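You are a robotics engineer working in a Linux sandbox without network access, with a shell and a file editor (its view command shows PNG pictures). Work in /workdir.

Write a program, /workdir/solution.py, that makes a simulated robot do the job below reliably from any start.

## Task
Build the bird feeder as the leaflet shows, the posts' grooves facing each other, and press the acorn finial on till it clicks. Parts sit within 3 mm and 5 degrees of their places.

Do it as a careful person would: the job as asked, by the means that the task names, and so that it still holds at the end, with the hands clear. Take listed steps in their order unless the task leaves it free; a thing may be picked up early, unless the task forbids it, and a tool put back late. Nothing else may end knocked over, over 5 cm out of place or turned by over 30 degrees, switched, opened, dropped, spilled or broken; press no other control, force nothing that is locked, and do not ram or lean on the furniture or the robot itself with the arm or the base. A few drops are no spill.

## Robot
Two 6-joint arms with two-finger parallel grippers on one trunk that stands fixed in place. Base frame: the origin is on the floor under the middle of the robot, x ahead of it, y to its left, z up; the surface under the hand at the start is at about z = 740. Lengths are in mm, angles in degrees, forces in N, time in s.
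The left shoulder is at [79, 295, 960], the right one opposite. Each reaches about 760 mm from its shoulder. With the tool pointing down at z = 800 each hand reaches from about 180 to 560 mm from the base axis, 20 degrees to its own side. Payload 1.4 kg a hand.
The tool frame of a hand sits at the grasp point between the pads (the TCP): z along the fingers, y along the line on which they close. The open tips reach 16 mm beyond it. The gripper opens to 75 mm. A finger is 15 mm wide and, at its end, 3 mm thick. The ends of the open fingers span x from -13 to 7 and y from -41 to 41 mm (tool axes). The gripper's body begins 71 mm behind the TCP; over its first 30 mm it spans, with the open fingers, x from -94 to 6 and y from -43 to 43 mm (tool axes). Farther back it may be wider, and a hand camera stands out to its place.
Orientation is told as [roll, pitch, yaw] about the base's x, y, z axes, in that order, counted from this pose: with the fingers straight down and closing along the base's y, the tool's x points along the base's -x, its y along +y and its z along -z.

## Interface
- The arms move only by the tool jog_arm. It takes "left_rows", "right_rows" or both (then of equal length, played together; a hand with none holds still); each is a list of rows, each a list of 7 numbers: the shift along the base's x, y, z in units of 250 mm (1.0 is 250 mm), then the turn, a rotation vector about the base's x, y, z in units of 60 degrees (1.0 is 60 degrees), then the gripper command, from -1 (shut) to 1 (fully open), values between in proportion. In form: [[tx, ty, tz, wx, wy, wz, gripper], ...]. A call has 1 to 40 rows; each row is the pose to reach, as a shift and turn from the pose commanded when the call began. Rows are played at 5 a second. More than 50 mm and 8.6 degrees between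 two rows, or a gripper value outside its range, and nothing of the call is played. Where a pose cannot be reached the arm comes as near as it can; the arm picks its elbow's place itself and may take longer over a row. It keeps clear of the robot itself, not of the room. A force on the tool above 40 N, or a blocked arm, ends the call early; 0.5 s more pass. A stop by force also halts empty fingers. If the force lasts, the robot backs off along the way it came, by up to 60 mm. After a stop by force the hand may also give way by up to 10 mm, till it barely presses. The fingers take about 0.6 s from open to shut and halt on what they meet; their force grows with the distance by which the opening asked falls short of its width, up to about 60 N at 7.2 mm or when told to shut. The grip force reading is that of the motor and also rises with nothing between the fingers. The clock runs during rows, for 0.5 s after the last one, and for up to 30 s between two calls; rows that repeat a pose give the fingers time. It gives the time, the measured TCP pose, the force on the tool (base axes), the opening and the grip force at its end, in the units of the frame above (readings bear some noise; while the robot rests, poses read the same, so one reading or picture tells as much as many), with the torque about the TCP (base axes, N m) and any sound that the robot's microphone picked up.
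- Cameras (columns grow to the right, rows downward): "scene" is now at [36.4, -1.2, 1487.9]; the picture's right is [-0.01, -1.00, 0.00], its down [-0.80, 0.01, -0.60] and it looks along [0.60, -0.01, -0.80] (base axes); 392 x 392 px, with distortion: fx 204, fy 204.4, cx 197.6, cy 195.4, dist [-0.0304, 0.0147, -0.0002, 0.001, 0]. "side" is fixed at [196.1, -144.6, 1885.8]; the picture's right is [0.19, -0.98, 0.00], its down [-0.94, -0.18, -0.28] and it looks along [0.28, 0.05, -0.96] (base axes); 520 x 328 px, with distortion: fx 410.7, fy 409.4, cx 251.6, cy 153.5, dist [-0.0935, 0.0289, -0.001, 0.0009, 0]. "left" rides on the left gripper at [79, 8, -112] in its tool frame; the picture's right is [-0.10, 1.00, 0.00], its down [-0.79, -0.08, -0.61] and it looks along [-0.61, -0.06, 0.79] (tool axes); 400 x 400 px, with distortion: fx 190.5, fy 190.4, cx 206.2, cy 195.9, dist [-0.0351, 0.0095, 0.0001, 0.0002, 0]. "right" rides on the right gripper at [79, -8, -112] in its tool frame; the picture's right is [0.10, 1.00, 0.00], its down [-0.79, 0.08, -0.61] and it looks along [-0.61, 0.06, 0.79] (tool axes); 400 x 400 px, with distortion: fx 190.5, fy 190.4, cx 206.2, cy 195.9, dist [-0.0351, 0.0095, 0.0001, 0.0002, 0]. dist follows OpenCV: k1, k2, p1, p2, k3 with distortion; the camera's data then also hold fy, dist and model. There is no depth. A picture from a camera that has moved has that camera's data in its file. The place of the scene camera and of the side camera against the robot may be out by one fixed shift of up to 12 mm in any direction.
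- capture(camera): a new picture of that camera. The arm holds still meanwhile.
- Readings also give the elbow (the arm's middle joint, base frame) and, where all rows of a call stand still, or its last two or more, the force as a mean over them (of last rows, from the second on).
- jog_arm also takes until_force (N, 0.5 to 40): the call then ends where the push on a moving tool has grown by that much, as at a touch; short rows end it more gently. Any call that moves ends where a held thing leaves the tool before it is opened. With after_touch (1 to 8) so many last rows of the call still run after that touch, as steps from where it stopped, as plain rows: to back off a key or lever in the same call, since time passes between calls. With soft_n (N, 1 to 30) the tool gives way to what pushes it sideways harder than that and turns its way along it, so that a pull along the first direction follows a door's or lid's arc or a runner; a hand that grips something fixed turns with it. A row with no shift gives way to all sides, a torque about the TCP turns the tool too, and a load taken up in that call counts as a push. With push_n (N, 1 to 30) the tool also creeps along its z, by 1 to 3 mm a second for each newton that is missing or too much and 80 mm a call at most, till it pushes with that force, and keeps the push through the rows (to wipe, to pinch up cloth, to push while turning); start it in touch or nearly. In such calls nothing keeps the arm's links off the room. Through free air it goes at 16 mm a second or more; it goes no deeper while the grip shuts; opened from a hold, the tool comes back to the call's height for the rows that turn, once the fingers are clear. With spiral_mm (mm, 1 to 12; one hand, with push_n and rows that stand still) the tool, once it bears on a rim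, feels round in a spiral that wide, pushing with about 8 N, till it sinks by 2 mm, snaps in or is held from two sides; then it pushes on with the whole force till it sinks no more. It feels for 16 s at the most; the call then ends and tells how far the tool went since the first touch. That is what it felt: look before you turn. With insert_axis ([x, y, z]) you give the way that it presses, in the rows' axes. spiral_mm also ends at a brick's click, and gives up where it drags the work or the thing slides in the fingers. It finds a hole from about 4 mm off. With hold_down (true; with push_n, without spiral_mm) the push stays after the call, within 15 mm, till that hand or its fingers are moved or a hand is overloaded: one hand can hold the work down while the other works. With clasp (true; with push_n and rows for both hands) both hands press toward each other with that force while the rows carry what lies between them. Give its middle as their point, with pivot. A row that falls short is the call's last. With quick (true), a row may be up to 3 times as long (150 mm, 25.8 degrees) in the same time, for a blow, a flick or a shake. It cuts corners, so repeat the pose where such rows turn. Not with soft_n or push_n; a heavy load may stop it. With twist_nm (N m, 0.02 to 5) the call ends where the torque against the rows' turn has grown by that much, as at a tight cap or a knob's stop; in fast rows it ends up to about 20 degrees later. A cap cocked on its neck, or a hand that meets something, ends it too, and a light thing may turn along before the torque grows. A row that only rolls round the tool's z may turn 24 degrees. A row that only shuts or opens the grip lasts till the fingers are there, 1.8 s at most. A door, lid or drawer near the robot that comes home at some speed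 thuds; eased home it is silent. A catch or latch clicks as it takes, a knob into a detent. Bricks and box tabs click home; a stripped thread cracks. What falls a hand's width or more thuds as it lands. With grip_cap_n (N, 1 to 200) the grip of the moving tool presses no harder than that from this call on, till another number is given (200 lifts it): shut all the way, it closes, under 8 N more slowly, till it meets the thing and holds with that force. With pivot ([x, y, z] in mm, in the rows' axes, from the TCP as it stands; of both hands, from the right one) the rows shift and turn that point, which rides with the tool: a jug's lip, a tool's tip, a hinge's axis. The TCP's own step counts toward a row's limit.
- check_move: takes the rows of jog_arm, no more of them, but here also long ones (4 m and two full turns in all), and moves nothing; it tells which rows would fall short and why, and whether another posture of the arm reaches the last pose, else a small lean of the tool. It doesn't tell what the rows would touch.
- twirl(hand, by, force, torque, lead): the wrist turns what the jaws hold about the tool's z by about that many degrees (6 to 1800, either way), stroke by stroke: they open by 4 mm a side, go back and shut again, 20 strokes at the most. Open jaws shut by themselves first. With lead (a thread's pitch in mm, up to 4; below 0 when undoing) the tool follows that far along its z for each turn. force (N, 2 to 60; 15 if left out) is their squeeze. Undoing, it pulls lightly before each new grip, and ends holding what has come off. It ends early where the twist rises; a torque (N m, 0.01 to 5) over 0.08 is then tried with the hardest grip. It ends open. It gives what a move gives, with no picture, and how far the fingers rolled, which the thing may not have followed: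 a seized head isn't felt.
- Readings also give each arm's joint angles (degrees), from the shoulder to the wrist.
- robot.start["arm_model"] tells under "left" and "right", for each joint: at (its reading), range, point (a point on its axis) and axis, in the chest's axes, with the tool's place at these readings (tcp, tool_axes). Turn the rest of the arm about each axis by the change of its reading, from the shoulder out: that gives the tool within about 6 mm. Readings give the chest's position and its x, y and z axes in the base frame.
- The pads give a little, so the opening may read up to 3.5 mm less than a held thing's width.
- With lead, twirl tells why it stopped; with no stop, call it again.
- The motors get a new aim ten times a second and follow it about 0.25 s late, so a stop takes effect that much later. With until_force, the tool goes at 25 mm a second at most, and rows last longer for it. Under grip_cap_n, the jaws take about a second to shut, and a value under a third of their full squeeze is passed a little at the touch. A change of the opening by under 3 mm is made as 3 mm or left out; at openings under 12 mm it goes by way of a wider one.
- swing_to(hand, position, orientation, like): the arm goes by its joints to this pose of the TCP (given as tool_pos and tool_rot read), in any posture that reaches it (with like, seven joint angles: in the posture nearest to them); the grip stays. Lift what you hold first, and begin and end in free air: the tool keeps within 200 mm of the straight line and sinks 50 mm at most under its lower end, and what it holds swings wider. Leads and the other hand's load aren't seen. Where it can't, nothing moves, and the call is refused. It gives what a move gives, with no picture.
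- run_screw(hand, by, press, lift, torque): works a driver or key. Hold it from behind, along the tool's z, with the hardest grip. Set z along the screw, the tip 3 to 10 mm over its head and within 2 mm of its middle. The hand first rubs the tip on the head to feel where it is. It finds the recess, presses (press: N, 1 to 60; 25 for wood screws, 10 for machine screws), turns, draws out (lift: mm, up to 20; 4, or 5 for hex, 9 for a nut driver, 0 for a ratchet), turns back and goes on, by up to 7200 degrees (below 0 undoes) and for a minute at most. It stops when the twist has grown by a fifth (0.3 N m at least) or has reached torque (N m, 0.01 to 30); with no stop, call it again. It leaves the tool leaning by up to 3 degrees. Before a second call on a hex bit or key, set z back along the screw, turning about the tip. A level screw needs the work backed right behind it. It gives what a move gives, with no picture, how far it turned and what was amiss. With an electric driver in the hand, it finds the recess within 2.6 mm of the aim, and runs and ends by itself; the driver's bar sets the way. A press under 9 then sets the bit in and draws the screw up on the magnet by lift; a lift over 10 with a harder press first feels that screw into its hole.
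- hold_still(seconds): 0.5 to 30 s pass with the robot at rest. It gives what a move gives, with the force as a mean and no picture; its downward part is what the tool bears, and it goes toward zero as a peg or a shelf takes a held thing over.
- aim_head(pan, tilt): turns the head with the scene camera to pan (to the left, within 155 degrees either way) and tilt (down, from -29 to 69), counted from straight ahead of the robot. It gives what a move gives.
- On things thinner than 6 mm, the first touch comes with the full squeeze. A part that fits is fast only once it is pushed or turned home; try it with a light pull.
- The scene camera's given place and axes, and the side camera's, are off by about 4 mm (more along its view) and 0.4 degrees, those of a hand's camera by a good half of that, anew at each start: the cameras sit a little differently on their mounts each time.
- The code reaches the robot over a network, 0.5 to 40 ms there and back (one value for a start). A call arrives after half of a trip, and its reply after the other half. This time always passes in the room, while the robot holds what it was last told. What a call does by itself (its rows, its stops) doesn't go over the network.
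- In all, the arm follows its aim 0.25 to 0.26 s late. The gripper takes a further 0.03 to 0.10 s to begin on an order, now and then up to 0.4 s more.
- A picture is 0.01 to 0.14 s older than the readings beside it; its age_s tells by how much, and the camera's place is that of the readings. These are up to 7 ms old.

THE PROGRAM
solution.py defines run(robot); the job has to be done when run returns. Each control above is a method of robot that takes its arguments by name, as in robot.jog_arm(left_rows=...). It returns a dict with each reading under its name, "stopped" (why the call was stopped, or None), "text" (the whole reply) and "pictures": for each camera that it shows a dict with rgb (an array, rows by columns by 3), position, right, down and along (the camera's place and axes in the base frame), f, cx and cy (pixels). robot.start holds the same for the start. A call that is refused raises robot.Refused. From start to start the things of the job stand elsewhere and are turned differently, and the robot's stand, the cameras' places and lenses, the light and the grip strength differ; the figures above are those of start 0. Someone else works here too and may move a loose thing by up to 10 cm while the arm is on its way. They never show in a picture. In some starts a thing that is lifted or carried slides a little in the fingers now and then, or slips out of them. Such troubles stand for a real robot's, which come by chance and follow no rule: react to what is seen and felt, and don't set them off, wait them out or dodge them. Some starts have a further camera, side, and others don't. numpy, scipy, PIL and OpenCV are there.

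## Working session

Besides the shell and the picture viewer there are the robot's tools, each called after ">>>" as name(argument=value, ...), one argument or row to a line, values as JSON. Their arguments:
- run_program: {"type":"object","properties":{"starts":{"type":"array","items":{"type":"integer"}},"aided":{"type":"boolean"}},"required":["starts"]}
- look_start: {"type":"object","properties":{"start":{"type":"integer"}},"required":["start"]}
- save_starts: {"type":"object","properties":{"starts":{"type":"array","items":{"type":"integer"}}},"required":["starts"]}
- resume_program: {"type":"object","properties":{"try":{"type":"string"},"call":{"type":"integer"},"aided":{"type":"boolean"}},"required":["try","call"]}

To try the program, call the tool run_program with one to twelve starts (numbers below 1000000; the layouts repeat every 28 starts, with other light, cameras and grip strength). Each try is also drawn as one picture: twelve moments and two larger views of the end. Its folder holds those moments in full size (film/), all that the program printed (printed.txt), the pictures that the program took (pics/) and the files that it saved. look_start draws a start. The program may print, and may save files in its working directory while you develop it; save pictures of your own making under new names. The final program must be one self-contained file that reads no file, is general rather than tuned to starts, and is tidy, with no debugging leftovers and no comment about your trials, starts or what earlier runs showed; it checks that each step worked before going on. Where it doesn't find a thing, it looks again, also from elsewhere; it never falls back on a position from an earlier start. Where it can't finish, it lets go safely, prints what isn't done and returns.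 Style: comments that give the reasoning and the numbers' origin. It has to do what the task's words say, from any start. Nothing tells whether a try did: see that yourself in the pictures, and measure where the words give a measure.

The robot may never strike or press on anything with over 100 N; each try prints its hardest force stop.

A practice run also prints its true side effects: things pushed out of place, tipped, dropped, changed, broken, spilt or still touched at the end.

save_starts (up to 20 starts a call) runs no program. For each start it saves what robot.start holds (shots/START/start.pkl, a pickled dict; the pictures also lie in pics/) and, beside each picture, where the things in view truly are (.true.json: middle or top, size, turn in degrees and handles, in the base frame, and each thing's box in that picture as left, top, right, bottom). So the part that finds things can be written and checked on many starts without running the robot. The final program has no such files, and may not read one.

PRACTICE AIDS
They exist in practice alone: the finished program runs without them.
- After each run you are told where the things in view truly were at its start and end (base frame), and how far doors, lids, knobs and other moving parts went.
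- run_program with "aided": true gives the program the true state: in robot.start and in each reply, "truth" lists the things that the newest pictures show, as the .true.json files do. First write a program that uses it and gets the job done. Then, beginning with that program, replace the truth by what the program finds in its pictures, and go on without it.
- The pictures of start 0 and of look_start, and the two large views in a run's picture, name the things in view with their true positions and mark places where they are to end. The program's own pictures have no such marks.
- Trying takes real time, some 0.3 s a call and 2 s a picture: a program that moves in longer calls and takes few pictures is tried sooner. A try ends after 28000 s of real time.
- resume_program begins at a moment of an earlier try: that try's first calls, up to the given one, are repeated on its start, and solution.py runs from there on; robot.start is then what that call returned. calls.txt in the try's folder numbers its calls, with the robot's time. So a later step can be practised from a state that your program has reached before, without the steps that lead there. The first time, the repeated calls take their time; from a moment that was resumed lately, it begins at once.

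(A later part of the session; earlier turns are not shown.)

```bash
cd /workdir; cat src/80_fitting.py src/85_skills.py
```

```text
# ---------------------------------------------------------------------------
# Leading a held part into its seat.
#
# The joints stick and slip, so a part lands 1 to 3 mm from its aim, and the
# seats leave it 0.5 to 1.5 mm. But the wrist is soft (some 0.15 N per mm),
# so it is safe to aim a few mm through a wall and let that guide the part;
# and the readings tell to 0.5 mm whether it has sunk in. The forces stay
# under 1 N sideways, as about 2 N would slide the base.
# ---------------------------------------------------------------------------

SUNK = 3.0   # mm under the mouth: more than a part that stands on the rim can seem to be


class Fitting:
    def __init__(self, arm, seat):
        self.arm, self.part, self.seat = arm, arm.load, seat

    def tool(self, height, aside=(0, 0), lean=(0, 0), corner=(0, 0), yaw=0.0):
        """The hand's pose with a corner of the part's foot so high over the mouth, leaning about that corner."""
        leaning = nudge(np.array([0, 0, 0, -lean[1], lean[0], yaw]), (*corner, 0))
        return self.seat.pose @ shift(*aside, self.seat.depth + height) @ leaning @ inverse(self.part.local)

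    def height(self, corner=(0, 0)):
        return carry(inverse(self.seat.pose) @ self.part.pose, (*corner, 0))[2] - self.seat.depth

    def stroke(self, legs, corner=(0, 0)):
        """Legs are (pose, force in the seat's axes, rows). Tells whether the corner ended in the seat."""
        axes = self.seat.pose[:3, :3]
        if not self.arm.stroke([(pose, axes @ force, rows) for pose, force, rows in legs],
                               carry(self.part.local, (*corner, 0))):
            raise Trouble(f"the {self.part.kind} met something")
        return self.height(corner) < -SUNK

    def ease(self, pose):
        """How well the arm can take this pose: the higher the better, under 0 not at all."""
        arm = self.arm
        read = arm.solve(pose)
        if read is None:
            return -1.0
        gap = arm.clearance(read, bare_hand(None), arm.scene.obstacles(arm), 25.0)
        return min(joint_room(read), gap - 4, 15.0)

    def choose(self, poses):
        """A corner whose poses the arm takes with ease; by chance, so that a retry differs."""
        ways = np.array(CORNERS)
        eases = np.array([min(map(self.ease, poses(way))) for way in ways])
        return ways[(eases * self.arm.scene.rng.uniform(0.6, 1, len(ways))).argmax()]

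    def touch(self, pose_at, corner):
        """Set a corner down from straight above, till the readings show it at the mouth."""
        self.arm.settle(pose_at(5), carry(self.part.local, (*corner, 0)), (2.0, 2.0, 4.0))
        for depth in (2.0, 3.0, 5.0):
            self.stroke([(pose_at(-depth), NO_FORCE, 3)], corner)
            if self.height(corner) < 0.3:
                break

    def peck(self, aside):
        """Straight down onto a pin, whose chamfer centres the part."""
        return self.stroke([(self.tool(6, aside), NO_FORCE, 4), (self.tool(-7, aside), NO_FORCE, 5),
                            (self.tool(-7, aside), -0.5 * UP, 1)])

    def corner_first(self, aside, half, lean):
        """Dip one corner of a square plug well inside the hole, slide it into the hole's corner, and stand it up."""
        def pose(way, height, outward, angle=lean):
            return self.tool(height, aside + way * outward, way * angle, way * half)

        way = self.choose(lambda way: [pose(way, 5, -3.5), pose(way, -3.5, 2.5)])
        self.touch(lambda height: pose(way, height, -3.5), way * half)
        push = np.array([*(0.45 * way), -0.5])
        self.stroke([(pose(way, -3, -3.5), -0.5 * UP, 1), (pose(way, -3.5, 2), push, 5),
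                     (pose(way, -5, 1.5, 0), push, 6), (pose(way, -8, 1, 0), -0.7 * UP, 3)], way * half)
        return self.height(-way * half) < -SUNK

    def between_posts(self, aside):
        """Lead a panel into both grooves from the side.

        A post leans by up to 6 mm at the lightest touch, so it cannot guide a corner from above. But
        one that an edge holds aside falls upright as soon as that edge is swept past its groove.
        """
        def pose(way, height, outward, across=0.0, lean=12):
            return self.tool(height, aside + way * (outward, across), (way[0] * lean, 0), way * (PANEL_HALF, 0))

        way = self.choose(lambda way: [pose(way, 6, -6.5), pose(way, -11, 7.5, 0, 0)])
        corner = way * (PANEL_HALF, 0)
        # The panel is 4.3 mm longer at each end than the gap; this lean keeps its other end over the pin.
        self.arm.settle(pose(way, 6, -6.5), carry(self.part.local, (*corner, 0)), (1.7, 2.5, 4.0))
        if not any(self.stroke([(pose(way, -depth, -6.5), NO_FORCE, 4)], corner) for depth in (5, 6, 8)):
            return False
        sweep = [(pose(way, -8, -2, across), NO_FORCE, rows) for across, rows in ((0, 3), (3.5, 3), (-3.5, 6), (0, 3))]
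        # Pushing that post aside makes room for the other end.
        if not self.stroke([*sweep, (pose(way, -9, 7.5, 0, 10), NO_FORCE, 4), (pose(way, -11, 7.5, 0, 0), NO_FORCE, 6)], -corner):
            return False
        self.sweep(12, way * (1, 3.5))
        return True

    def sweep(self, depth, aside):
        along, across = aside
        self.stroke([(self.tool(-depth, (along, y)), NO_FORCE, rows)
                     for y, rows in ((0, 4), (across, 3), (-across, 6), (across / 2, 5), (0, 2))])

    def enter(self, aside):
        """One try at getting the part's foot into the seat, aimed so many mm aside."""
        if self.part.kind == "post":
            return self.corner_first(aside, 7, 7)
        if self.part.kind == "roof":
            return self.corner_first(aside, 37, 2.5)
        return self.between_posts(aside) if self.part.kind in PANELS else self.peck(aside)

    def lower(self):
        """Down to the bottom of the seat with a light push, and a wiggle if it binds. Tells whether it got there."""
        home = self.tool(-self.seat.depth)
        for way in CORNERS:
            rows = int((self.height() + self.seat.depth) / 7) + 2
            self.stroke([(home, NO_FORCE, rows), (home, -1.5 * UP, 2)])
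            short = self.height() + self.seat.depth
            if short < 1.8 or (self.part.kind in PANELS and short < 5):
                return True
            if self.part.kind in PANELS:
                # An edge that has missed its groove wedges 9 mm or more over the floor.
                self.stroke([(self.tool(-20), NO_FORCE, 12)])
                self.sweep(14, np.multiply(way, (1, 5)))
            else:
                self.stroke([(self.tool(-self.seat.depth, way), -3 * UP, 3), (home, -3 * UP, 2)])
        return self.height() + self.seat.depth < 4


# ---------------------------------------------------------------------------
# Skills: find things, pick a part up, seat it, press it, drag the base.
# ---------------------------------------------------------------------------

SLIDE = np.array([4.0, 0.2, 4.0, 0.4, 5.0, 0.4])   # how a part may have slid between the pads, in the tool's axes
BUMP = ON_TABLE * 5                                # how a touch may have moved a thing on the table
MISFIT = np.array([2.0, 2.0, 5.0, 3.0, 3.0, 3.0])  # how a part may sit that has not gone home
MOVED = 140.0                                      # someone may move a thing by 100 mm


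class Worker:
    def __init__(self, robot):
        self.robot, self.scene = robot, Scene(robot)
        self.shunned = []   # the (arm, grip) of each pick that failed

    def other(self, arm):
        return self.scene.arms[arm is self.scene.left]

    def park(self, arm):
        """Beside the table, where the arm hides nothing from the head."""
        read = joint_angles(arm.side, shift(210, 510 * arm.side, 1010) @ turn("z", 55 * arm.side) @ TOOL_DOWN)
        if np.abs(read - arm.read).max() > 6:
            arm.travel(read)

    def rise(self, arm):
        """Straight up, as the way to the side may no longer be free."""
        for up in (110, 70, 40):
            if arm.pose[2, 3] < TABLE + 280 - up and arm.solve(shift(z=up) @ arm.pose) is not None:
                arm.line(shift(z=up) @ arm.pose, 25)
                break

    def nearest_arms(self, point):
        return sorted(self.scene.arms, key=lambda arm: (arm.load is not None, -arm.side * point[1]))

    def view_of(self, arm, point, probes, distance, **options):
        """A picture of a place, taken by this hand; None if it can't get there."""
        scene = self.scene
        self.park(self.other(arm))
        read = scene.vantage(arm, point, distance, probes, **options)
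        if read is None:
            return None
        arm.travel(read)
        return scene.look(arm)

    def close_views(self, thing, distance=220, arms=None, margin=35.0):
        """Pictures of a thing, each from another side."""
        directions = []
        for arm in 2 * list(arms or self.nearest_arms(thing.middle)):
            view = self.view_of(arm, thing.middle, carry(thing.pose, thing.shape.corners), distance, margin=margin,
                                unlike=directions, hidden=[thing, *self.scene.riders(thing)])
            if view:
                directions.append(arm.pose[:3, :3] @ SIGHT_LINE)
                yield view

    def wide_views(self, centre):
        """Pictures to search in: the head's, then the hands' from over a place, and from all over the table."""
        scene = self.scene
        for arm in scene.arms:
            self.park(arm)
        yield scene.look()
        spots = [(x, y, TABLE) for y in (0, -300, 300) for x in (380, 620)]
        for spot in np.array(spots if centre is None else [centre, *spots]):
            for arm in self.nearest_arms(spot):
                view = self.view_of(arm, spot, spot + square(60, 15), 340, margin=70.0)
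                if view:
                    yield view

    def survey(self):
        scene = self.scene
        view = next(self.wide_views(None))
        for thing in scene.loose:
            scene.find(view, thing)
        # Large things first and from high up: the hands are not yet where they seem to be.
        for arm, things in ((scene.right, (scene.frame, scene.base)), (scene.left, (scene.panel_rack, scene.base))):
            for thing in things:
                for view in itertools.islice(self.close_views(thing, 330, [arm], 60.0), int(thing.found)):
                    scene.study(view)
        for thing in scene.loose:
            if not thing.found and thing is not scene.leaflet:
                self.relocate(thing)

    def relocate(self, thing):
        """Search for a thing on the table, and make sure of it from close by."""
        scene = self.scene
        centre, ways = thing.middle if thing.found else None, attitudes(thing.kind)
        if thing.found and scene.riders(thing):
            ways = [turn("z", heading(thing.pose) + yaw) for yaw in (0, 10, -10, 20, -20, 30, -30, 40, -40)]
        places = []
        for view in self.wide_views(centre):
            scene.study(view, but=[thing, *scene.riders(thing)])
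            if thing.found and scene.find(view, thing, ways, centre, MOVED) or scene.find(view, thing, ways):
                if self.examine(thing, ways) or any(math.dist(thing.middle, place) < 10 for place in places):
                    return
                places.append(thing.middle)
        raise Trouble(f"the {thing.kind} is not to be found")

    def examine(self, thing, ways):
        """Find a thing anew from close by; the head sees too little of how it is turned."""
        scene = self.scene
        for view in itertools.islice(self.close_views(thing, 140 + thing.shape.radius), 2):
            scene.study(view, but=[thing, *scene.riders(thing)])
            if scene.find(view, thing, ways, thing.middle, 20):
                return True
        return False

    def regard(self, view, thing, slack):
        """Learn from a picture, and tell whether the thing is in its place (None: it does not show)."""
        scene, root = self.scene, thing.root
        if root is not thing and scene.confirm(view, root, BUMP, shift(*root.middle)) is False:
            raise Missing(root)
        scene.study(view, but=[thing, *scene.riders(thing)])
        return scene.confirm(view, thing, slack, shift(*thing.middle))

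    def grasp(self, arm, part, grip):
        """Close the fingers on a part, with two looks on the way."""
        scene = self.scene
        self.park(self.other(arm))
        arm.opening = grip.opening
        if np.linalg.norm(part.doubt(arm.tool, shift(*part.middle))[:3]) > 3:
            for view in itertools.islice(self.close_views(part, arms=[arm]), 1):
                if self.regard(view, part, BUMP) is False:
                    raise Missing(part)

        def hand(back):
            return shift(z=-1.5 * grip.low) @ part.pose @ grip.pose @ shift(z=-back)

        read = arm.solve(hand(BACK_OFF))
        if read is None:
            raise Trouble(f"the {part.kind} is out of reach")
        arm.travel(read)
        for back, within in ((18, 3.0), (0, (2.2, 2.2, 1.6 if grip.low else 2.2))):
            if self.regard(scene.look(arm), part, 0.6 * BUMP) is False:
                raise Missing(part)
            arm.settle(hand(back), grip.point, within)
        arm.set_opening(0)
        # The pads give by about 1.5 mm.
        if abs(arm.gap + 1.5 - grip.width) > min(3.5 if grip.true else 8.0, grip.width / 2):
            self.let_go(arm, grip)
            raise Missing(part)

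    def let_go(self, arm, grip):
        arm.load = None
        arm.set_opening(grip.opening)
        arm.line(arm.pose @ shift(z=-BACK_OFF))

    def pick(self, arm, part, grip):
        self.shunned.append((arm, grip))
        self.grasp(arm, part, grip)
        self.shunned.pop()
        pads, depth = arm.pose @ shift(*grip.point), part.seat.depth if part.seat else 0.0
        part.haunts = [Seat(part.parent, part.local, depth)] if depth else []
        arm.load, arm.grip, part.seat = part, grip, None
        # The pads centre the part and square it up; along them it stays where it was.
        part.hang_on(arm.tool)
        part.loosen((0.4, 2.0, 0.4, 2.0, 0.7, 2.0), pads)
        if grip.true:
            part.pin(arm.tool, arm.pose @ inverse(grip.pose), (FREE, 0.3, FREE, 0.6, FREE, 0.6), pads)
        arm.line(shift(z=depth + HOVER) @ arm.pose, 8)

    def watch(self, arm, seat, view):
        """Learn from a picture of the held part and its seat. Tells whether both were seen."""
        scene, part = self.scene, arm.load
        root = seat.parent and seat.parent.root
        there = not root or scene.confirm(view, root, BUMP, shift(*root.middle))
        if there is False:
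            raise Missing(root)
        scene.study(view, but=[part])
        pads = arm.pose @ shift(*arm.grip.point)
        return bool(there and (scene.confirm(view, part, SLIDE, pads) or scene.confirm(view, part, 2.5 * SLIDE, pads)))

    def second_look(self, arm, seat):
        """Let the other hand look at part and seat from the side."""
        scene, other, part = self.scene, self.other(arm), arm.load
        probes = np.vstack([carry(part.pose, part.shape.corners), carry(seat.pose, part.shape.corners)])
        unlike = [(arm.pose[:3, :3] @ SIGHT_LINE)]
        for _ in range(2):
            read = scene.vantage(other, part.pose[:3, 3], 240, probes, unlike, [part], 45)
            if read is None:
                break
            other.travel(read)
            if self.watch(arm, seat, scene.look(other)):
                break
            unlike.append(other.pose[:3, :3] @ SIGHT_LINE)

    def seat(self, arm, seat):
        scene, part, fitting = self.scene, arm.load, Fitting(arm, seat)
        self.park(self.other(arm))
        read = arm.solve(fitting.tool(HOVER))
        if read is None:
            raise Trouble(f"the {part.kind}'s place is out of reach")
        arm.travel(read)
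        part.haunts = [seat] * bool(seat.depth) + part.haunts[-1:]
        seen = self.watch(arm, seat, scene.look(arm))
        for attempt in range(12 if seat.depth else 0):
            if attempt % 3 == 0:
                if attempt:
                    arm.line(fitting.tool(HOVER))
                # A hand sees a panel that it holds only edge on, and would miss that it has slid.
                if attempt or not seen or part.kind in PANELS or part.doubt(seat.parent, part.pose)[:3].max() > 1.2:
                    self.second_look(arm, seat)
                arm.settle(fitting.tool(14), part.local[:3, 3], 3.5)
                self.watch(arm, seat, scene.look(arm))
            if fitting.enter(scene.rng.normal(0, min(attempt // 2, 3) * 0.4, 2)):
                break
        else:
            if seat.depth:
                arm.line(fitting.tool(HOVER))
                raise Trouble(f"the {part.kind} does not go in")
        if not fitting.lower():
            arm.line(fitting.tool(HOVER), 8)
            raise Trouble(f"the {part.kind} does not go home")
        part.seat = seat
        part.put(seat.parent, seat.local, PLAY[part.kind] if seat.depth else 0.6 * BUMP)
        self.let_go(arm, arm.grip)
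        self.verify(arm, part)

    def verify(self, arm, part):
        """See that a part that was let go is still there."""
        scene, other = self.scene, self.other(arm)
        views = (scene.look(eyes) for eyes in ([other] if part.kind in PANELS else [arm]))
        for view in itertools.chain(views, itertools.islice(self.close_views(part, arms=[arm]), 2)):
            if self.regard(view, part, MISFIT):
                return
        raise Missing(part)

    def sits_in(self, part, seat):
        """Look whether a part is in this seat, or nearly."""
        part.put(seat.parent, seat.local, PLAY[part.kind])
        part.seat = seat
        return any(self.regard(view, part, 2 * MISFIT) for view in itertools.islice(self.close_views(part), 2))

    def recover(self, thing):
        """Find a thing that is not where it should be."""
        for arm in self.scene.arms:
            if arm.load is thing:
                thing.hang_on(None)
                arm.load = None
                arm.set_opening(arm.grip.opening)
            self.rise(arm)
        last = thing.pose
        if not any(self.sits_in(thing, seat) for seat in thing.haunts or [thing.seat] * bool(thing.seat and thing.seat.depth)):
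            if thing.haunts or thing.seat:
                thing.put(None, last, np.zeros(6))
            thing.seat = None
            if thing.kind == "post" or thing.kind in PANELS:
                raise Trouble("lost")
            self.relocate(thing)

    def press(self, part):
        """Take the standing part anew, as steeply as an arm can, and push it down till it clicks."""
        scene = self.scene
        if scene.clicked:
            return
        planner = Planner(scene, part, self.shunned)
        _, arm, grip, _ = planner.carry(planner.origin, [planner.origin])
        if arm is None:
            raise Trouble(f"no hand can press the {part.kind}")
        self.shunned.append((arm, grip))
        self.grasp(arm, part, grip)
        pose = arm.pose
        # Such catches take 25 N at most, and the joints' friction eats a few more.
        for force in (12, 20, 27, 33):
            arm.stroke([(pose, -force * UP, 6), (pose, -force * UP, 3)], grip.point)
            arm.stroke([(pose, NO_FORCE, 3)], grip.point)
            if scene.clicked:
                break
        self.let_go(arm, grip)
        if not scene.clicked:
            raise Trouble(f"the {part.kind} does not click")
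        self.verify(arm, part)

    def drag(self, arm, thing, grip, seat):
        """Slide a thing over the table, against a friction of about half its weight."""
        friction = 0.45 * sum(WEIGHTS[member.kind] for member in (thing, *self.scene.riders(thing)))
        self.grasp(arm, thing, grip)
        start, held = thing.pose, inverse(thing.pose) @ arm.pose
        way = (seat.pose - start)[:3, 3]
        for _ in range(3):
            pull, rows = friction * way / max(np.linalg.norm(way), 15), int(np.linalg.norm(way) / 6) + 8
            arm.stroke([(seat.pose @ held, pull, rows), (seat.pose @ held, NO_FORCE, 2)], grip.point)
            way = (seat.pose - arm.pose @ inverse(held))[:3, 3] * (1, 1, 0)
            if np.linalg.norm(way) < 10:
                break
        end = arm.pose @ inverse(held)
        thing.put(None, shift(*end[:2, 3], TABLE) @ turn("z", heading(end)), BUMP)
        self.let_go(arm, grip)
        self.verify(arm, thing)
```

```bash
cd /workdir; cat src/70_plan.py src/90_job.py
```

```text
# ---------------------------------------------------------------------------
# Planning: which hand takes a part how, and by way of which places.
# ---------------------------------------------------------------------------

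FINGER_ROOM = 18.0   # the open fingers are this much wider than the part
BACK_OFF = 45.0      # along the fingers, before a grip and after it
HOVER = 24.0         # over the mouth of a seat: clear of the posts' pins, with 10 mm to spare


class Grip:
    """The tool's pose in a part's frame. The pads bear on a point that lies depth mm past the TCP."""

    def __init__(self, pose, depth, width, cost=0.0):
        self.pose, self.point, self.width, self.cost = pose, np.array([0.0, 0.0, depth]), width, cost
        self.opening = min(width + FINGER_ROOM, FULL_OPENING)
        self.true = True    # the part lies so truly between the pads that it can be led into a seat
        self.low = False    # the fingertips all but touch what the part stands on

    def as_held(self, part):
        grip = copy.copy(self)
        grip.pose = inverse(part.local)
        return grip


def grip_at(point, azimuth, tilt, depth, width, cost=0.0):
    return Grip(shift(*point) @ turn("z", azimuth) @ turn("y", -tilt) @ TOOL_DOWN @ shift(z=-depth), depth, width, cost)


def low_grip(aside, floor, azimuth, tilt, width, along=0.0):
    """A grip with the fingertips (4 mm past the point, 7 to the side) 2.5 mm over a floor.

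    A leaning finger bears with the corner of its tip only, so that corner is brought to the part's middle.
    """
    cosine, sine = math.cos(tilt * RAD), abs(math.sin(tilt * RAD))
    point = carry(turn("z", azimuth), (along + 5 * sine ** 2, aside, floor + 2.5 + 4 * cosine + 7 * sine))
    grip = grip_at(point, azimuth, tilt, 12, width, abs(along) / 50)
    grip.low = True
    return grip


def lying_acorn_grip(azimuth, tilt):
    """Square across its head the acorn is held truly; askew or end to end, well enough to be laid elsewhere."""
    corners = carry(turn("z", -azimuth) @ LYING_ACORN, SHAPES["acorn"].corners)
    near, far = corners[:, 1].min(), corners[:, 1].max()
    touched = [corners[np.abs(corners[:, 1] - side) < 0.9, 0].mean() for side in (near, far)]
    x, y, _ = carry(turn("z", azimuth), (np.mean(touched), (near + far) / 2, 0))
    grip = grip_at((x, y, 12), azimuth, tilt, 9.5, far - near, 0.5 * (azimuth % 180 > 0) + (azimuth % 90 > 0))
    grip.pose, grip.true, grip.low = inverse(LYING_ACORN) @ grip.pose, azimuth % 180 == 0, True
    return grip


@functools.lru_cache(maxsize=None)
def grips_for(kind, lying):
    square_on, all_round, tilts = range(0, 360, 90), range(0, 360, 20), range(-20, 76, 5)
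    if kind == "post":
        grips = [grip_at((0, 0, z), a, t, depth, 24, cost) for a in square_on for t in tilts
                 for z, depth, cost in ((94, 4, 0.0), (106, 7, 0.8))]
        grips += [grip_at((0, 0, 80), a, t, 7, 24, 1.0) for a in square_on for t in range(50, 111, 10)]
    elif kind in PANELS:
        grips = [grip_at((x * math.cos(a * RAD), 0, PANEL_HIGH - 12), a, t, 5, 4, abs(x) / 40)
                 for a in (0, 180) for t in tilts for x in (0, -18, 18)]
    elif kind == "frame":
        grips = [low_grip(y, 0, a, t, 25) for a in square_on for y in (50.5, -50.5) for t in tilts]
    elif kind == "base":
        grips = [low_grip(y, FLOOR, a, t, 8, x) for a in square_on for y in (86, -86) for t in tilts for x in (0, -35, -68)]
    elif kind == "roof":
        grips = [grip_at((0, 0, 58), a, t, depth, 38, (depth - 6) / 10)
                 for a in square_on for t in tilts for depth in (6, 9)]
    elif kind == "acorn":
        grips = [lying_acorn_grip(a, t) for a in range(0, 360, 15) for t in range(-35, 56, 5)] if lying else [
            grip_at((0, 0, 21), a, t, 6, 24) for a in range(0, 360, 15) for t in range(-10, 61, 5)]
    else:
        grips = [low_grip(0, 0, a, t, 2 * SHAPES[kind].corners[:, 0].max()) for a in all_round for t in range(-10, 51, 10)]
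    part = Cluster([(SHAPES[kind], np.eye(4))])
    return [grip for grip in grips if part.gap(bare_hand(round(grip.width + 4)), grip.pose, 2.0) > 0.9]


class Seat:
    """A place for a part. It goes in from above by depth mm; guides are the posts whose tops lead it."""

    def __init__(self, parent, local, depth, guides=(), cost=0.0):
        self.parent, self.local, self.depth, self.guides, self.cost = parent, local, depth, guides, cost

    def turns(self, step):
        return [Seat(self.parent, self.local @ turn("z", yaw), self.depth, self.guides, self.cost)
                for yaw in range(0, 360, step)]

    @property
    def pose(self):
        pose = self.local if self.parent is None else self.parent.pose @ self.local
        if not self.guides:
            return pose
        tops = carry(inverse(pose), [carry(post.pose, (0, 0, TENON + POST_BODY)) for post in self.guides])[:, :2]
        meant = (tops / SOCKET).round() * SOCKET
        angle = (meant[:, 0] * tops[:, 1] - meant[:, 1] * tops[:, 0]).sum() / (meant ** 2).sum() / RAD
        return pose @ shift(*(tops - meant).mean(0)) @ turn("z", angle)


class Planner:
    """Cheapest series of carries that brings a part from its present seat to one of the goals."""

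    def __init__(self, scene, part, shunned=(), to_come=()):
        self.scene, self.part, self.shunned = scene, part, shunned
        self.riders = [(rider.shape, inverse(part.pose) @ rider.pose) for rider in scene.riders(part)]
        self.obstacles = scene.obstacles(without=[part, *scene.riders(part)], extra=to_come)
        self.reaches, self.rooms = {}, {}
        self.held = [(arm, arm.grip.as_held(part)) for arm in scene.arms if arm.load is part]
        self.origin = None if self.held else Seat(None, part.pose, part.seat.depth if part.seat else 0.0)

    def reach(self, arm, grip, seat):
        """Cost of the postures at one end of a carry, with their readings; None if any is out of reach."""
        key = arm, grip, seat
        if key not in self.reaches:
            pose = seat.pose @ grip.pose
            self.reaches[key], reads = None, []
            for way in (pose, shift(z=seat.depth + HOVER) @ pose, pose @ shift(z=-BACK_OFF)):
                reads.append(arm.solve(way, 2.5))
                if reads[-1] is None:
                    return None
            room = min(joint_room(read) for read in reads)
            lean = angle_between(pose[:3, 2], -UP)
            self.reaches[key] = 12 / (room + 3) + (lean / 60) ** 2 + (reads[0][4] / 70) ** 2, reads
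        return self.reaches[key]

    def room(self, arm, grip, seat):
        """Cost of the clearance there; inf if the hand would touch something."""
        key = arm, grip, seat
        if key not in self.rooms:
            self.rooms[key] = self.room_among(self.obstacles, arm, grip, seat)
            if self.riders and self.rooms[key] < math.inf:
                riders = Cluster([(shape, seat.pose @ local) for shape, local in self.riders])
                self.rooms[key] = max(self.rooms[key], self.room_among(riders, arm, grip, seat))
        return self.rooms[key]

    def room_among(self, obstacles, arm, grip, seat):
        hand, body, reach = bare_hand(round(grip.opening)), bare_hand(None), self.reach(arm, grip, seat)
        if not reach or arm.clearance(reach[1][0], hand, obstacles, 2.0) < 1.6:
            return math.inf
        there, above, back = reach[1]
        gap = min(arm.clearance(read, body, obstacles, 20.0) for read in (there, above, back, (there + back) / 2))
        gap = min(gap, arm.clearance(back, hand, obstacles, 8.0) * 2.5)
        return math.inf if gap < 5 else 10 / gap - 0.5

    def carry(self, origin, seats):
        """The best single carry from origin (None: the part is in a hand), as (cost, arm, grip, seat)."""
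        choices = []
        lying = bool(origin and origin.pose[2, 2] < 0.7)
        arms = [arm for arm in self.scene.arms if arm.load in (None, self.part)]
        for arm, grip in itertools.product(arms, grips_for(self.part.kind, lying)) if origin else self.held:
            start = self.reach(arm, grip, origin) if origin else (0.0,)
            for seat in seats if start else ():
                end = (grip.true or not seat.depth) and self.reach(arm, grip, seat)
                if end:
                    cost = start[0] + end[0] + grip.cost + seat.cost + 1.5 * self.shunned.count((arm, grip))
                    choices.append((cost, arm, grip, seat))
        best = math.inf, None, None, None
        for cost, arm, grip, seat in sorted(choices, key=lambda choice: choice[0]):
            if cost > best[0]:
                break
            cost += self.room(arm, grip, origin) if origin else 0.0
            if cost < best[0]:
                cost += self.room(arm, grip, seat)
                if cost < best[0]:
                    best = cost, arm, grip, seat
        return best

    def journey(self, goals, stops=(), penalty=4.0):
        """Cost and list of carries, with up to two stops on the way; each stop costs the penalty."""
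        origin = self.origin
        direct = self.carry(origin, goals)
        best = direct[0], [direct]
        if best[0] < penalty + 2:
            return best
        firsts = [leg for leg in (self.carry(origin, [stop]) for stop in stops) if leg[1]]
        for first in sorted(firsts, key=lambda leg: leg[0]):
            if first[0] + penalty + 1 < best[0]:
                last = self.carry(first[3], goals)
                if first[0] + penalty + last[0] < best[0]:
                    best = first[0] + penalty + last[0], [first, last]
        if best[0] == math.inf:
            lasts = [(stop, leg) for stop, leg in ((stop, self.carry(stop, goals)) for stop in stops) if leg[1]]
            for first, (stop, last) in itertools.product(firsts, lasts):
                if first[0] + last[0] + 2 * penalty < best[0]:
                    middle = self.carry(first[3], [stop])
                    if first[0] + middle[0] + last[0] + 2 * penalty < best[0]:
                        best = first[0] + middle[0] + last[0] + 2 * penalty, [first, middle, last]
        return best


# ---------------------------------------------------------------------------
# The job, in the leaflet's order.
# ---------------------------------------------------------------------------

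TRIES = 9          # at one step
EASY = 1.5         # Planner.reach of a panel's seat, up to which the hand leans by less than 50 degrees
NEAREST = 380.0    # the base's corners then stay 20 mm or more from the table's near edge


def misfit(part):
    """How far a part is from its seat, as a share of the 3 mm and 5 degrees that the task allows."""
    middle = shift(*part.shape.centre)
    off = difference(part.local @ middle, part.seat.local @ middle)
    return max(np.linalg.norm(off[:3]) / 3, np.linalg.norm(off[3:]) / 5)


class Job(Worker):
    def __init__(self, robot):
        super().__init__(robot)
        base = self.scene.base
        self.prepared = None    # where the base stood when all was last found within reach
        # In each socket the post's two grooves face the neighbouring sockets.
        self.sockets = [Seat(base, shift(i * SOCKET, j * SOCKET, FLOOR - TENON) @ turn("z", 180 + 90 * k), TENON)
                        for k, (i, j) in enumerate(CORNERS)]

    def free(self, seats, part=None):
        """The seats that no other part stands in."""
        taken = [thing.pose[:3, 3] for thing in self.scene.things if thing.seat and thing is not part]
        return [seat for seat in seats if all(np.linalg.norm(seat.pose[:3, 3] - at) > 10 for at in taken)]

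    def sides(self):
        posts = [min(self.scene.posts, key=lambda post: np.linalg.norm(post.pose[:3, 3] - socket.pose[:3, 3]))
                 for socket in self.sockets]
        return [Seat(self.scene.base, SIDES[k], POST_BODY, (posts[k], posts[(k + 1) % 4])) for k in range(4)]

    def stops(self, part):
        """Places where the part can be put down to be taken anew."""
        if part.kind == "post":
            return [way for seat in self.free(self.sockets + self.scene.post_holes, part) for way in seat.turns(90)]
        if part.kind in PANELS:
            return [way for seat in self.free(self.sides(), part) for way in seat.turns(180)]
        return self.table_stops(part)

    def table_stops(self, part, *keep_free):
        """Open places on the table, also away from the base at these poses."""
        scene = self.scene
        others = scene.obstacles(without=[part], extra=[(scene.base.shape, pose) for pose in keep_free])
        room = {(x, y): others.distance(np.array([(x, y, TABLE + 10.0)]), 200.0) - part.shape.radius
                for x in range(300, 621, 40) for y in range(-440, 441, 40)}
        spots = []
        for spot in sorted(room, key=lambda spot: math.hypot(spot[0] - 420, spot[1] / 2) - 2 * min(room[spot], 90)):
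            if room[spot] > 35 and len(spots) < 7 and all(math.dist(spot, other) > 110 for other in spots):
                spots.append(spot)
        step = 30 if part.kind == "acorn" else 45 if SYMMETRY[part.kind] else 60
        lying = LYING_ACORN if part.kind == "acorn" else np.eye(4)
        return [Seat(None, shift(*spot, TABLE) @ turn("z", yaw) @ lying, 0.0) for spot in spots for yaw in range(0, 360, step)]

    def journey(self, part, goals):
        return Planner(self.scene, part, self.shunned).journey(goals, self.stops(part))

    def next_part(self):
        """The part that is to go on next, and the ways in which it may sit."""
        scene, base = self.scene, self.scene.base
        if not scene.cone.fitted:
            return scene.cone, Seat(base, shift(z=FLOOR), 12.0).turns(20)
        posts = [post for post in scene.posts if not post.fitted]
        if posts:
            # The far sockets first, while no other post is in the hand's way.
            sockets = sorted(self.free(self.sockets), key=lambda seat: -math.dist(seat.pose[:2, 3], (60, 200)))
            posts.sort(key=lambda post: math.dist(post.middle[:2], (60, 150)))
            choices = [(post, [socket]) for socket in sockets for post in posts]
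            return next((choice for choice in choices if self.journey(*choice)[0] < math.inf), choices[0])
        panels = [panel for panel in scene.panels if not panel.fitted]
        if panels:
            sides = self.sides()
            free = self.free(sides)
            panels = [panel for panel in panels if panel.kind == panels[0].kind]
            if len(free) == 3:
                free = [side for k, side in enumerate(sides) if sides[k - 2] not in free]
            costs = {(panel, side): self.journey(panel, side.turns(180))[0] for panel in panels for side in free}
            # The hardest side first, while the others can still serve as stops.
            side = max(free, key=lambda side: min(costs[panel, side] for panel in panels))
            return min(panels, key=lambda panel: costs[panel, side]), side.turns(180)
        if not scene.frame.fitted:
            return scene.frame, Seat(base, shift(z=FLOOR + POST_BODY), 11.0, scene.posts).turns(90)
        if not scene.roof.fitted:
            return scene.roof, Seat(scene.frame, shift(z=FRAME_THICK - ROOF_PLUG), ROOF_PLUG).turns(90)
        if not scene.cupola.fitted:
            return scene.cupola, Seat(scene.roof, shift(z=ROOF_BLOCK[1]), ROOF_PIN_TOP - ROOF_BLOCK[1]).turns(20)
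        high = ROOF_BLOCK[1] + CUPOLA_HIGH
        return scene.acorn, Seat(scene.roof, shift(z=high), ROOF_PIN_TOP - high).turns(15)

    def persist(self, step, *arguments):
        """Do a step; where it fails, put right what is amiss and do it again."""
        scene, missing, failure = self.scene, [], None
        for _ in range(TRIES):
            try:
                missing += [thing for thing in scene.loose if thing.missed > 1 and not thing.fitted and thing not in missing]
                while missing:
                    self.recover(missing[-1])
                    missing.pop().missed = 0
                return step(*arguments)
            except Trouble as trouble:
                print("Trying again, as", trouble)
                failure = trouble
                if isinstance(trouble, Missing) and trouble.thing not in missing:
                    missing.append(trouble.thing)
        raise failure

    def bring(self, part, goals):
        """Carry a part to one of the goals, by way of stops if need be, and anew if it sits badly there."""
        arrivals = 0
        for _ in range(8):
            if part.seat in goals:
                arrivals += 1
                if not part.seat.depth or part.kind == "acorn" or misfit(part) < 1 or arrivals == 3:
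                    return
            cost, legs = self.journey(part, goals)
            if cost < math.inf:
                _, arm, grip, seat = legs[0]
                if arm.load is not part:
                    self.pick(arm, part, grip)
                self.seat(arm, seat)
            elif not self.slide_base(self.base_seats(), lambda: self.journey(part, goals)[0] < math.inf):
                break
        raise Trouble(f"no hand can bring the {part.kind} to its place")

    def strain(self, pose):
        """How hard the hardest side would be to reach with a panel, were the base at this pose."""
        planner = Planner(self.scene, self.scene.panels[0])
        grips = [grip for grip in grips_for("wall", False) if not grip.cost]
        # The hand that is far from the rack gets a panel only by way of a stop.
        arms = list(zip(self.nearest_arms(self.scene.panel_rack.middle), (0.0, 0.5)))
        return max(min((planner.reach(arm, grip, seat) or (6.0,))[0] + extra for arm, extra in arms for grip in grips)
                   for seat in (Seat(None, pose @ side, POST_BODY) for side in SIDES))

    def base_seats(self, without=()):
        """Places to which the base can be slid, the best first. They cost the effort, less the strain saved."""
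        scene, base = self.scene, self.scene.base
        others, body = scene.obstacles(without=[base, *scene.riders(base), *without]), Cluster([(base.shape, np.eye(4))])
        room, strain = others.gap(body, base.pose, 30.0) - 2, self.strain(base.pose)
        weight = 0.3 if all(panel.fitted for panel in scene.panels) else 4.0
        seats = []
        for x, y, yaw in itertools.product((40, 0, -25, -50, -80, -120, -160), (-120, -60, -30, 0, 30, 60, 120),
                                           range(-45, 46, 15)):
            pose, effort = shift(x, y) @ base.pose @ turn("z", yaw), math.hypot(x, y, 2 * yaw) / 70
            way = (blend(base.pose, pose, share) for share in np.linspace(0, 1, int(3.5 * effort) + 2)[1:-1])
            if (effort and (x >= 0 or pose[0, 3] > NEAREST) and others.gap(body, pose, 30.0) > room
                    and all(others.gap(body, step, 14.0) > min(room, 12) for step in way)):
                seats.append(Seat(None, pose, 0.0, cost=weight * (self.strain(pose) - strain) + effort))
        return sorted(seats, key=lambda seat: seat.cost)

    def slide_base(self, seats, wanted=lambda: True):
        """Slide the base to the first of the seats at which wanted() would hold. Tells whether there is one."""
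        base = self.scene.base
        planner, here = Planner(self.scene, base, self.shunned), base.local
        for seat in seats:
            _, arm, grip, _ = planner.carry(planner.origin, [seat])
            if arm and planner.room(arm, grip, Seat(None, blend(here, seat.pose, 0.5), 0.0)) < math.inf:
                base.local = seat.pose
                good, base.local = wanted(), here
                if good:
                    self.drag(arm, base, grip, seat)
                    return True
        return False

    def ease_base(self):
        """Draw the base nearer, or turn it, if one of its sides is hard to reach."""
        scene, base = self.scene, self.scene.base
        if self.strain(base.pose) < EASY:
            return
        small = scene.acorn, scene.cupola
        seats, best = self.base_seats(), self.base_seats(small)[:1]
        if best and best[0].cost + 2.5 < min([0.0] + [seat.cost for seat in seats]):
            there = Cluster([(base.shape, best[0].pose)])
            for part in small:
                if there.distance(part.middle[None], 70.0) < 70:
                    self.set_aside(part, best[0].pose)
            seats = self.base_seats()
        self.slide_base([seat for seat in seats if seat.cost < -0.5])

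    def set_aside(self, part, *keep_free):
        """Lay a part in an open place, if a hand can. Tells whether it did."""
        stops = self.table_stops(part, *keep_free)
        if self.journey(part, stops)[0] == math.inf:
            return False
        self.bring(part, stops)
        return True

    def fetch(self, part):
        """Take a part from behind the base now, if the feeder would later bar the way to it."""
        def ease(*to_come):
            planner = Planner(self.scene, part, to_come=[(SHAPES[kind], self.scene.base.pose) for kind in to_come])
            return planner.carry(planner.origin, [planner.origin])[0]

        if ease("feeder") > 6 and not self.set_aside(part):
            self.slide_base(self.base_seats(), lambda: ease() < 8)
            if ease("feeder") > 6:
                self.set_aside(part)

    def prepare(self):
        """Bring all that is still needed within reach, before the feeder grows."""
        scene = self.scene
        if not all(panel.fitted for panel in scene.panels):
            self.ease_base()
        if self.prepared is None and not self.examine(scene.acorn, attitudes("acorn")):
            raise Missing(scene.acorn)
        self.prepared = scene.base.middle
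        for part in (scene.acorn, scene.cupola, scene.frame):
            if not part.fitted:
                self.fetch(part)
        self.prepared = scene.base.middle

    def fit_next(self):
        part, goals = self.next_part()
        self.scene.clicked = False
        self.persist(self.bring, part, goals)
        part.fitted = True

    def build(self):
        scene = self.scene
        if not scene.base.found:
            self.persist(self.survey)
        while not scene.acorn.fitted:
            if scene.cone.fitted and (self.prepared is None or math.dist(self.prepared, scene.base.middle) > 25):
                self.persist(self.prepare)
            self.fit_next()
        self.persist(self.press, scene.acorn)

    def undone(self):
        scene = self.scene
        parts = [scene.cone, *scene.posts, *scene.panels, scene.frame, scene.roof, scene.cupola, scene.acorn]
        return [part.kind for part in parts if not part.fitted] + ["the acorn's click"] * (not scene.clicked)

    def put_down(self, arm):
        """Leave what the hand holds in any safe place: where it came from, or on the table."""
        part = arm.load
        for seats in (self.stops(part), part.haunts, self.table_stops(part)):
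            with contextlib.suppress(Trouble):
                seat = arm.load and Planner(self.scene, part).carry(None, seats)[3]
                if seat:
                    self.seat(arm, seat)

    def withdraw(self):
        for arm in self.scene.arms:
            if arm.load:
                self.put_down(arm)
            with contextlib.suppress(Trouble):
                self.park(arm)


def run(robot):
    job = Job(robot)
    try:
        job.build()
        print("The feeder is built, and the acorn has clicked.")
    except Trouble as trouble:
        print(f"Giving up, as {trouble}. Not done:", ", ".join(job.undone()))
    finally:
        job.withdraw()
```

```bash
cd /workdir; cat src/50_arm.py
```

```text
# ---------------------------------------------------------------------------
# An arm: readings, clearances, paths, and moves that allow for soft joints.
# ---------------------------------------------------------------------------

ROW_UNITS = np.array([250.0] * 3 + [60.0] * 3)
FULL_OPENING = 75.0
NO_FORCE = np.zeros(3)
# Measured by small steps in free air and by leaning on the table: each joint rests this many degrees
# short of its command, more for each N m that it bears, and gives way with this stiffness (N m per radian).
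LAG = np.array([0.19, 0.24, 0.10, 0.21, 0.25, 0.26])
LAG_PER_TORQUE = np.array([0.0, 0.04, 0.05, 0.10, 0.29, 0.0])
STIFFNESS = np.array([80.0, 80.0, 80.0, 10.0, 10.0, 10.0])
# What the offsets of Chain leave unexplained; it changes over some tens of degrees of joint travel.
SLOP = np.array([0.7, 0.7, 0.7, 0.2, 0.2, 0.2])
SLOP_TRAVEL = 25.0
LINK_RADIUS = 46.0
# In newtons, from the arm's sag under each.
WEIGHTS = {"base": 3.5, "post": 0.42, "wall": 0.33, "pane": 0.54, "cone": 0.25,
           "frame": 0.7, "roof": 2.2, "cupola": 0.2, "acorn": 0.07}
# The robot's own body, as check_move outlines it: the beam that bears the arms, their feet, the head's mast.
TRUNK = Cluster([(Shape("dark").box(84, 700, 862, 445, (84, 0)), np.eye(4))],
                [(65, y, z, LINK_RADIUS) for y in (-300, 300) for z in (860, 910, 960)]
                + [(0, 0, z, 75) for z in range(900, 1500, 100)])


class Trouble(Exception):
    """A step did not go as planned."""


class Missing(Trouble):
    """A thing is not where it should be."""

    def __init__(self, thing):
        super().__init__(f"the {thing.kind} is not where it was")
        self.thing = thing


def read_pose(reply, name):
    return from_roll_pitch_yaw(reply[name + "_tool_pos"], reply[name + "_tool_rot"])


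def hand_members(opening):
    """The hand's shapes in the tool's frame; without an opening, all but the fingers."""
    return [(GRIPPER_BODY, np.eye(4)), (HAND_CAMERA, np.eye(4))] + [
        (finger, shift(y=sign * opening / 2)) for sign, finger in FINGERS.items() if opening is not None]


def link_balls(side, q):
    points = chain(side, q)[0]
    centres = [a + (b - a) * share for a, b in zip(points[1:3], points[2:4]) for share in np.linspace(0.2, 1, 6)]
    return np.column_stack([np.array([*centres, points[4]]), np.full(13, LINK_RADIUS)])


@functools.lru_cache(maxsize=None)
def bare_hand(opening):
    return Cluster(hand_members(opening))


class Router:
    """A free path in joint space, by two random trees that grow toward each other."""

    WEIGHT = np.array([1.0, 1.0, 0.8, 0.5, 0.4, 0.25])   # how far each joint swings the hand

    def __init__(self, arm, goal, margin):
        self.arm, self.margin, self.rng = arm, margin, arm.scene.rng
        self.moving, self.obstacles = arm.laden(), arm.scene.obstacles(arm)
        self.ends = arm.read, goal
        self.gaps = [arm.clearance(q, self.moving, self.obstacles, margin) for q in self.ends]

    def clear(self, q):
        # Near its ends a path may be as tight as they are.
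        tight = [gap - 1.5 + self.margin / 44 * np.abs(q - end).max() for end, gap in zip(self.ends, self.gaps)]
        return self.arm.clearance(q, self.moving, self.obstacles, self.margin) >= min(self.margin, *tight)

    def between(self, a, b):
        return np.linspace(a, b, int(np.abs(b - a) @ self.WEIGHT / 2.5) + 2)[1:]

    def grow(self, tree, target):
        """Add a branch toward the target, as far as it is free. Tells whether it got there."""
        stem = min(tree, key=lambda node: np.abs(node[0] - target) @ self.WEIGHT)
        steps = self.between(stem[0], target)
        free = list(itertools.takewhile(self.clear, steps))
        tree.append((free[-1], stem) if free else stem)
        return len(free) == len(steps)

    def samples(self):
        """Postures to try: straight over both ends first, then ever farther afield."""
        poses = [self.arm.pose_at(q) for q in self.ends]
        for up, k in itertools.product((40, 90, 150), (0, 1)):
            yield k, self.arm.solve(shift(z=up) @ poses[k], 1)
        for attempt in range(240):
            k = attempt % 2
            if attempt % 6 < 4:
                yield k, self.arm.solve(shift(*self.rng.normal((0, 0, 90), 60)) @ poses[k], 1)
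            else:
                wander = self.rng.normal((0, -12, -5, 0, 0, 0), 8 + attempt / 5)
                along = self.ends[0] + (self.ends[1] - self.ends[0]) * self.rng.random()
                yield k, np.clip(along + wander, JOINT_LOW + 12, JOINT_HIGH - 12)

    def corners(self):
        trees = [[(q, None)] for q in self.ends]
        for k, sample in itertools.chain([(0, self.ends[0])], self.samples()):
            if sample is not None:
                self.grow(trees[k], sample)
                if self.grow(trees[1 - k], trees[k][-1][0]):
                    return self.straightened([tree[-1] for tree in trees])
        return None

    def straightened(self, tips):
        path = []
        for node in tips:
            path.reverse()
            while node:
                path.append(node[0])
                node = node[1]
        corners, at = [], 0
        while at < len(path) - 1:
            at = next(k for k in range(len(path) - 1, at, -1)
                      if k == at + 1 or all(map(self.clear, self.between(path[at], path[k]))))
            corners.append(path[at])
        return corners


class Arm:
    def __init__(self, scene, name, side):
        self.scene, self.robot, self.name, self.side = scene, scene.robot, name, side
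        start = self.robot.start
        self.aim = read_pose(start, name)
        self.chain = Chain(scene.filter, side, joint_angles(side, self.aim))
        self.tool = Node(scene.filter, self.chain, np.eye(4), SLOP)
        self.mount = inverse(self.aim) @ Picture(start["pictures"][name]).reported
        self.mount[:3, 3] = 79.3, 7.8 * side, -112.2
        self.camera = Node(scene.filter, self.tool, self.mount, [2.0, 2.0, 3.0, 0.3, 0.3, 0.3])
        self.opening = self.gap = FULL_OPENING
        self.force, self.load, self.grip, self.grey = np.zeros(3), None, None, None

    @property
    def read(self):
        return self.chain.read

    @property
    def pose(self):
        return self.tool.pose

    def note(self, pose):
        """Take in a reading of the tool's pose."""
        motors = joint_angles(self.side, pose)
        if motors is not None and np.abs(motors - self.chain.motors).max() > 0.03:
            kept = math.exp(-np.linalg.norm(motors - self.chain.motors) / SLOP_TRAVEL - 0.01)
            self.chain.set(motors)
            self.scene.filter.redefine(self.tool.slot, kept * np.eye(STATES)[self.tool.slot])
            self.tool.local = blend(np.eye(4), self.tool.local, kept)
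            self.tool.loosen(SLOP * math.sqrt(1 - kept ** 2))

    def solve(self, pose, room=0.0):
        """The readings at which the hand is truly at this pose; None if it is out of reach."""
        bias = self.chain.bias
        true = joint_angles(self.side, shift(*-bias[12:]) @ pose @ inverse(self.tool.local))
        if true is None:
            return None
        read = true - bias[:6] - bias[6:12] * own_weight_torques(self.side, true - bias[:6])
        return read if joint_room(read) >= room else None

    def pose_at(self, read):
        bias = self.chain.bias
        true = read + bias[:6] + bias[6:12] * own_weight_torques(self.side, read)
        return shift(*bias[12:]) @ chain(self.side, true)[2] @ self.tool.local

    def body(self, read=None):
        """The hand's shapes and the links' balls, where they are or would be at these readings."""
        pose = self.pose if read is None else self.pose_at(read)
        balls = link_balls(self.side, self.read if read is None else read)
        balls[:, :3] += self.chain.bias[12:]
        return [(shape, pose @ local) for shape, local in hand_members(self.gap)], balls

    def clearance(self, read, moving, obstacles, limit):
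        """Least distance of the moving cluster (in the tool's frame) and the links from all else."""
        # The robot keeps clear of itself by its readings; the room is seen through the cameras.
        as_read, balls = chain(self.side, read)[2], link_balls(self.side, read)
        gap = moving.distance(carry(inverse(as_read), balls[:3, :3]), limit, LINK_RADIUS)
        gap = TRUNK.gap(moving, as_read, gap)
        # Over the waist's axis the arm would swing round.
        gap = min(gap, (balls[-1, :2] - (60, 300 * self.side)) @ turn("z", read[0])[:2, 0] - 30)
        pose, centres = self.pose_at(read), balls[:, :3] + self.chain.bias[12:]
        gap = min(gap, (moving.skin @ pose[2, :3]).min() + pose[2, 3] - TABLE, centres[:, 2].min() - LINK_RADIUS - TABLE)
        if len(obstacles.balls):
            apart = np.linalg.norm(centres[:, None] - obstacles.balls[:, :3], axis=2) - obstacles.balls[:, 3]
            gap = min(gap, apart.min() - LINK_RADIUS)
        return obstacles.gap(moving, pose, obstacles.distance(centres, gap, LINK_RADIUS))

    def laden(self):
        if self.load is None:
            return bare_hand(round(max(self.gap, self.opening)))
        return Cluster(hand_members(self.gap) + [(self.load.shape, self.load.local)])

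    def route(self, goal):
        for margin in (22.0, 14.0, 8.0):
            corners = Router(self, goal, margin).corners()
            if corners:
                return corners
        raise Trouble(f"no free path for the {self.name} arm")

    def play(self, commands):
        """Send joint commands as rows. Tells whether they ran to their end."""
        steps, last = [], self.aim
        for command in commands:
            pose = chain(self.side, np.clip(command, JOINT_LOW - 1.5, JOINT_HIGH + 1.5))[2]
            change = difference(pose, last)
            count = int(max(np.linalg.norm(change[:3]) / 48, np.linalg.norm(change[3:]) / 8.2)) + 1
            steps += [blend(last, pose, k / count) for k in range(1, count + 1)]
            last = pose
        while steps:
            rows = []
            for pose in steps[:40]:
                change = difference(pose, self.aim)
                if np.linalg.norm(change[3:]) > 165:
                    break
                rows.append([*(change / ROW_UNITS).tolist(), float(2 * self.opening / FULL_OPENING - 1)])
            try:
                reply = self.robot.jog_arm(**{self.name + "_rows": rows})
            except self.robot.Refused as refusal:
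                raise Trouble(f"a move was refused ({refusal})") from refusal
            self.aim, steps = steps[len(rows) - 1], steps[len(rows):]
            self.scene.take(reply)
            if reply["stopped"] or "out of reach" in reply["text"]:
                # The robot then takes the pose that it has got to as its command.
                self.aim, steps = read_pose(reply, self.name), None
            if self.load and self.opening == 0 and self.gap < self.grip.width / 2 - 1:
                raise Missing(self.load)
        return steps is not None

    def follow(self, path, gives=None):
        """Go through these readings, each joint led by its lag, and by what it is to give under a force."""
        commands, last, turned, way = [], self.read, self.read, np.zeros(6)
        for k, q in enumerate(path):
            moving = np.abs(q - last) > 0.04
            turned = np.where(moving & (np.sign(q - last) != way), last, turned)
            way, last = np.where(moving, np.sign(q - last), way), np.where(moving, q, last)
            lag = LAG + BACKLASH + LAG_PER_TORQUE * np.abs(own_weight_torques(self.side, q))
            commands.append(q + way * lag + self.sag(q) + (0 if gives is None else gives[k]))
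        # The play in a joint is taken up from where it last turned round.
        self.chain.read = turned
        done = self.play(commands + commands[-1:])
        self.chain.set(self.chain.motors)
        return done

    def give(self, read, force, point):
        """Degrees by which the joints must be commanded past these readings, to exert a force at a point of the tool."""
        levers = jacobian(self.side, read, carry(chain(self.side, read)[2], point))[:3]
        return levers.T @ force / 1000 / RAD / STIFFNESS / RAD

    def sag(self, read):
        if self.load is None:
            return 0.0
        return self.give(read, WEIGHTS[self.load.kind] * UP, carry(self.load.local, self.load.shape.centre))

    def stroke(self, legs, point=(0, 0, 0)):
        """Go through legs of (pose, force that the point is to exert there, rows)."""
        def reach(pose):
            read = self.solve(pose, -1)
            if read is None:
                raise Trouble(f"the {self.name} arm cannot reach")
            return read

        path, gives, start, pushed, offset = [], [], self.pose, np.zeros(3), shift(*point)
        for pose, force, count in legs:
            # A joint that turns by more than 3 degrees a row swings past its place.
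            count = max(count, int(np.abs(reach(pose) - (path[-1] if path else self.read)).max() / 3) + 1)
            for share in np.arange(1, count + 1) / count:
                path.append(reach(blend(start @ offset, pose @ offset, share) @ inverse(offset)))
                gives.append(self.give(path[-1], pushed + (force - pushed) * share, point))
            start, pushed = pose, force
        return self.follow(path, gives)

    def travel(self, goal):
        """Go to these readings through free air."""
        for _ in range(3):
            path, last = [], self.read
            for corner in self.route(goal):
                # Rows of 7 degrees and 40 mm at most, eased at both ends so that corners are not cut.
                swing = np.linalg.norm(jacobian(self.side, last, self.pose_at(last)[:3, 3])[:3] @ (corner - last))
                count = int(max(np.abs(corner - last).max() / 6.5, swing / 40)) + 1
                shares = np.interp(np.arange(1, count + 3), [0, 2, count, count + 2], [0, 1, count - 1, count]) / count \
                    if count > 2 else np.arange(1, count + 2) / (count + 1)
                path += [last + (corner - last) * share for share in shares]
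                last = corner
            if self.follow(path):
                return
        raise Trouble(f"the {self.name} arm is held up")

    def line(self, pose, pace=12.0):
        """Move straight to a pose, by pace mm a row."""
        return self.stroke([(pose, NO_FORCE, int(math.dist(pose[:3, 3], self.pose[:3, 3]) / pace) + 2)])

    def miss(self, pose, point):
        """Shift of a point on the tool, and turn, that would bring the hand to this pose."""
        return difference(pose @ shift(*point), self.pose @ shift(*point))

    def settle(self, pose, point, within):
        """Move to a pose in free air, and again until the point is within so many mm (or mm by axis) of its place."""
        if np.linalg.norm(self.miss(pose, point)[3:]) > 35:
            raise Trouble(f"the {self.name} hand would have to turn too far")
        for _ in range(4):
            if not self.line(pose):
                raise Trouble(f"the {self.name} hand met something")
            if np.linalg.norm(self.miss(pose, point)[:3] / within) < 1:
                break

    def set_opening(self, opening):
        """Move the fingers, with the arm at ease where it is."""
        self.opening = min(opening, FULL_OPENING)
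        self.follow([self.read] * 4)
```

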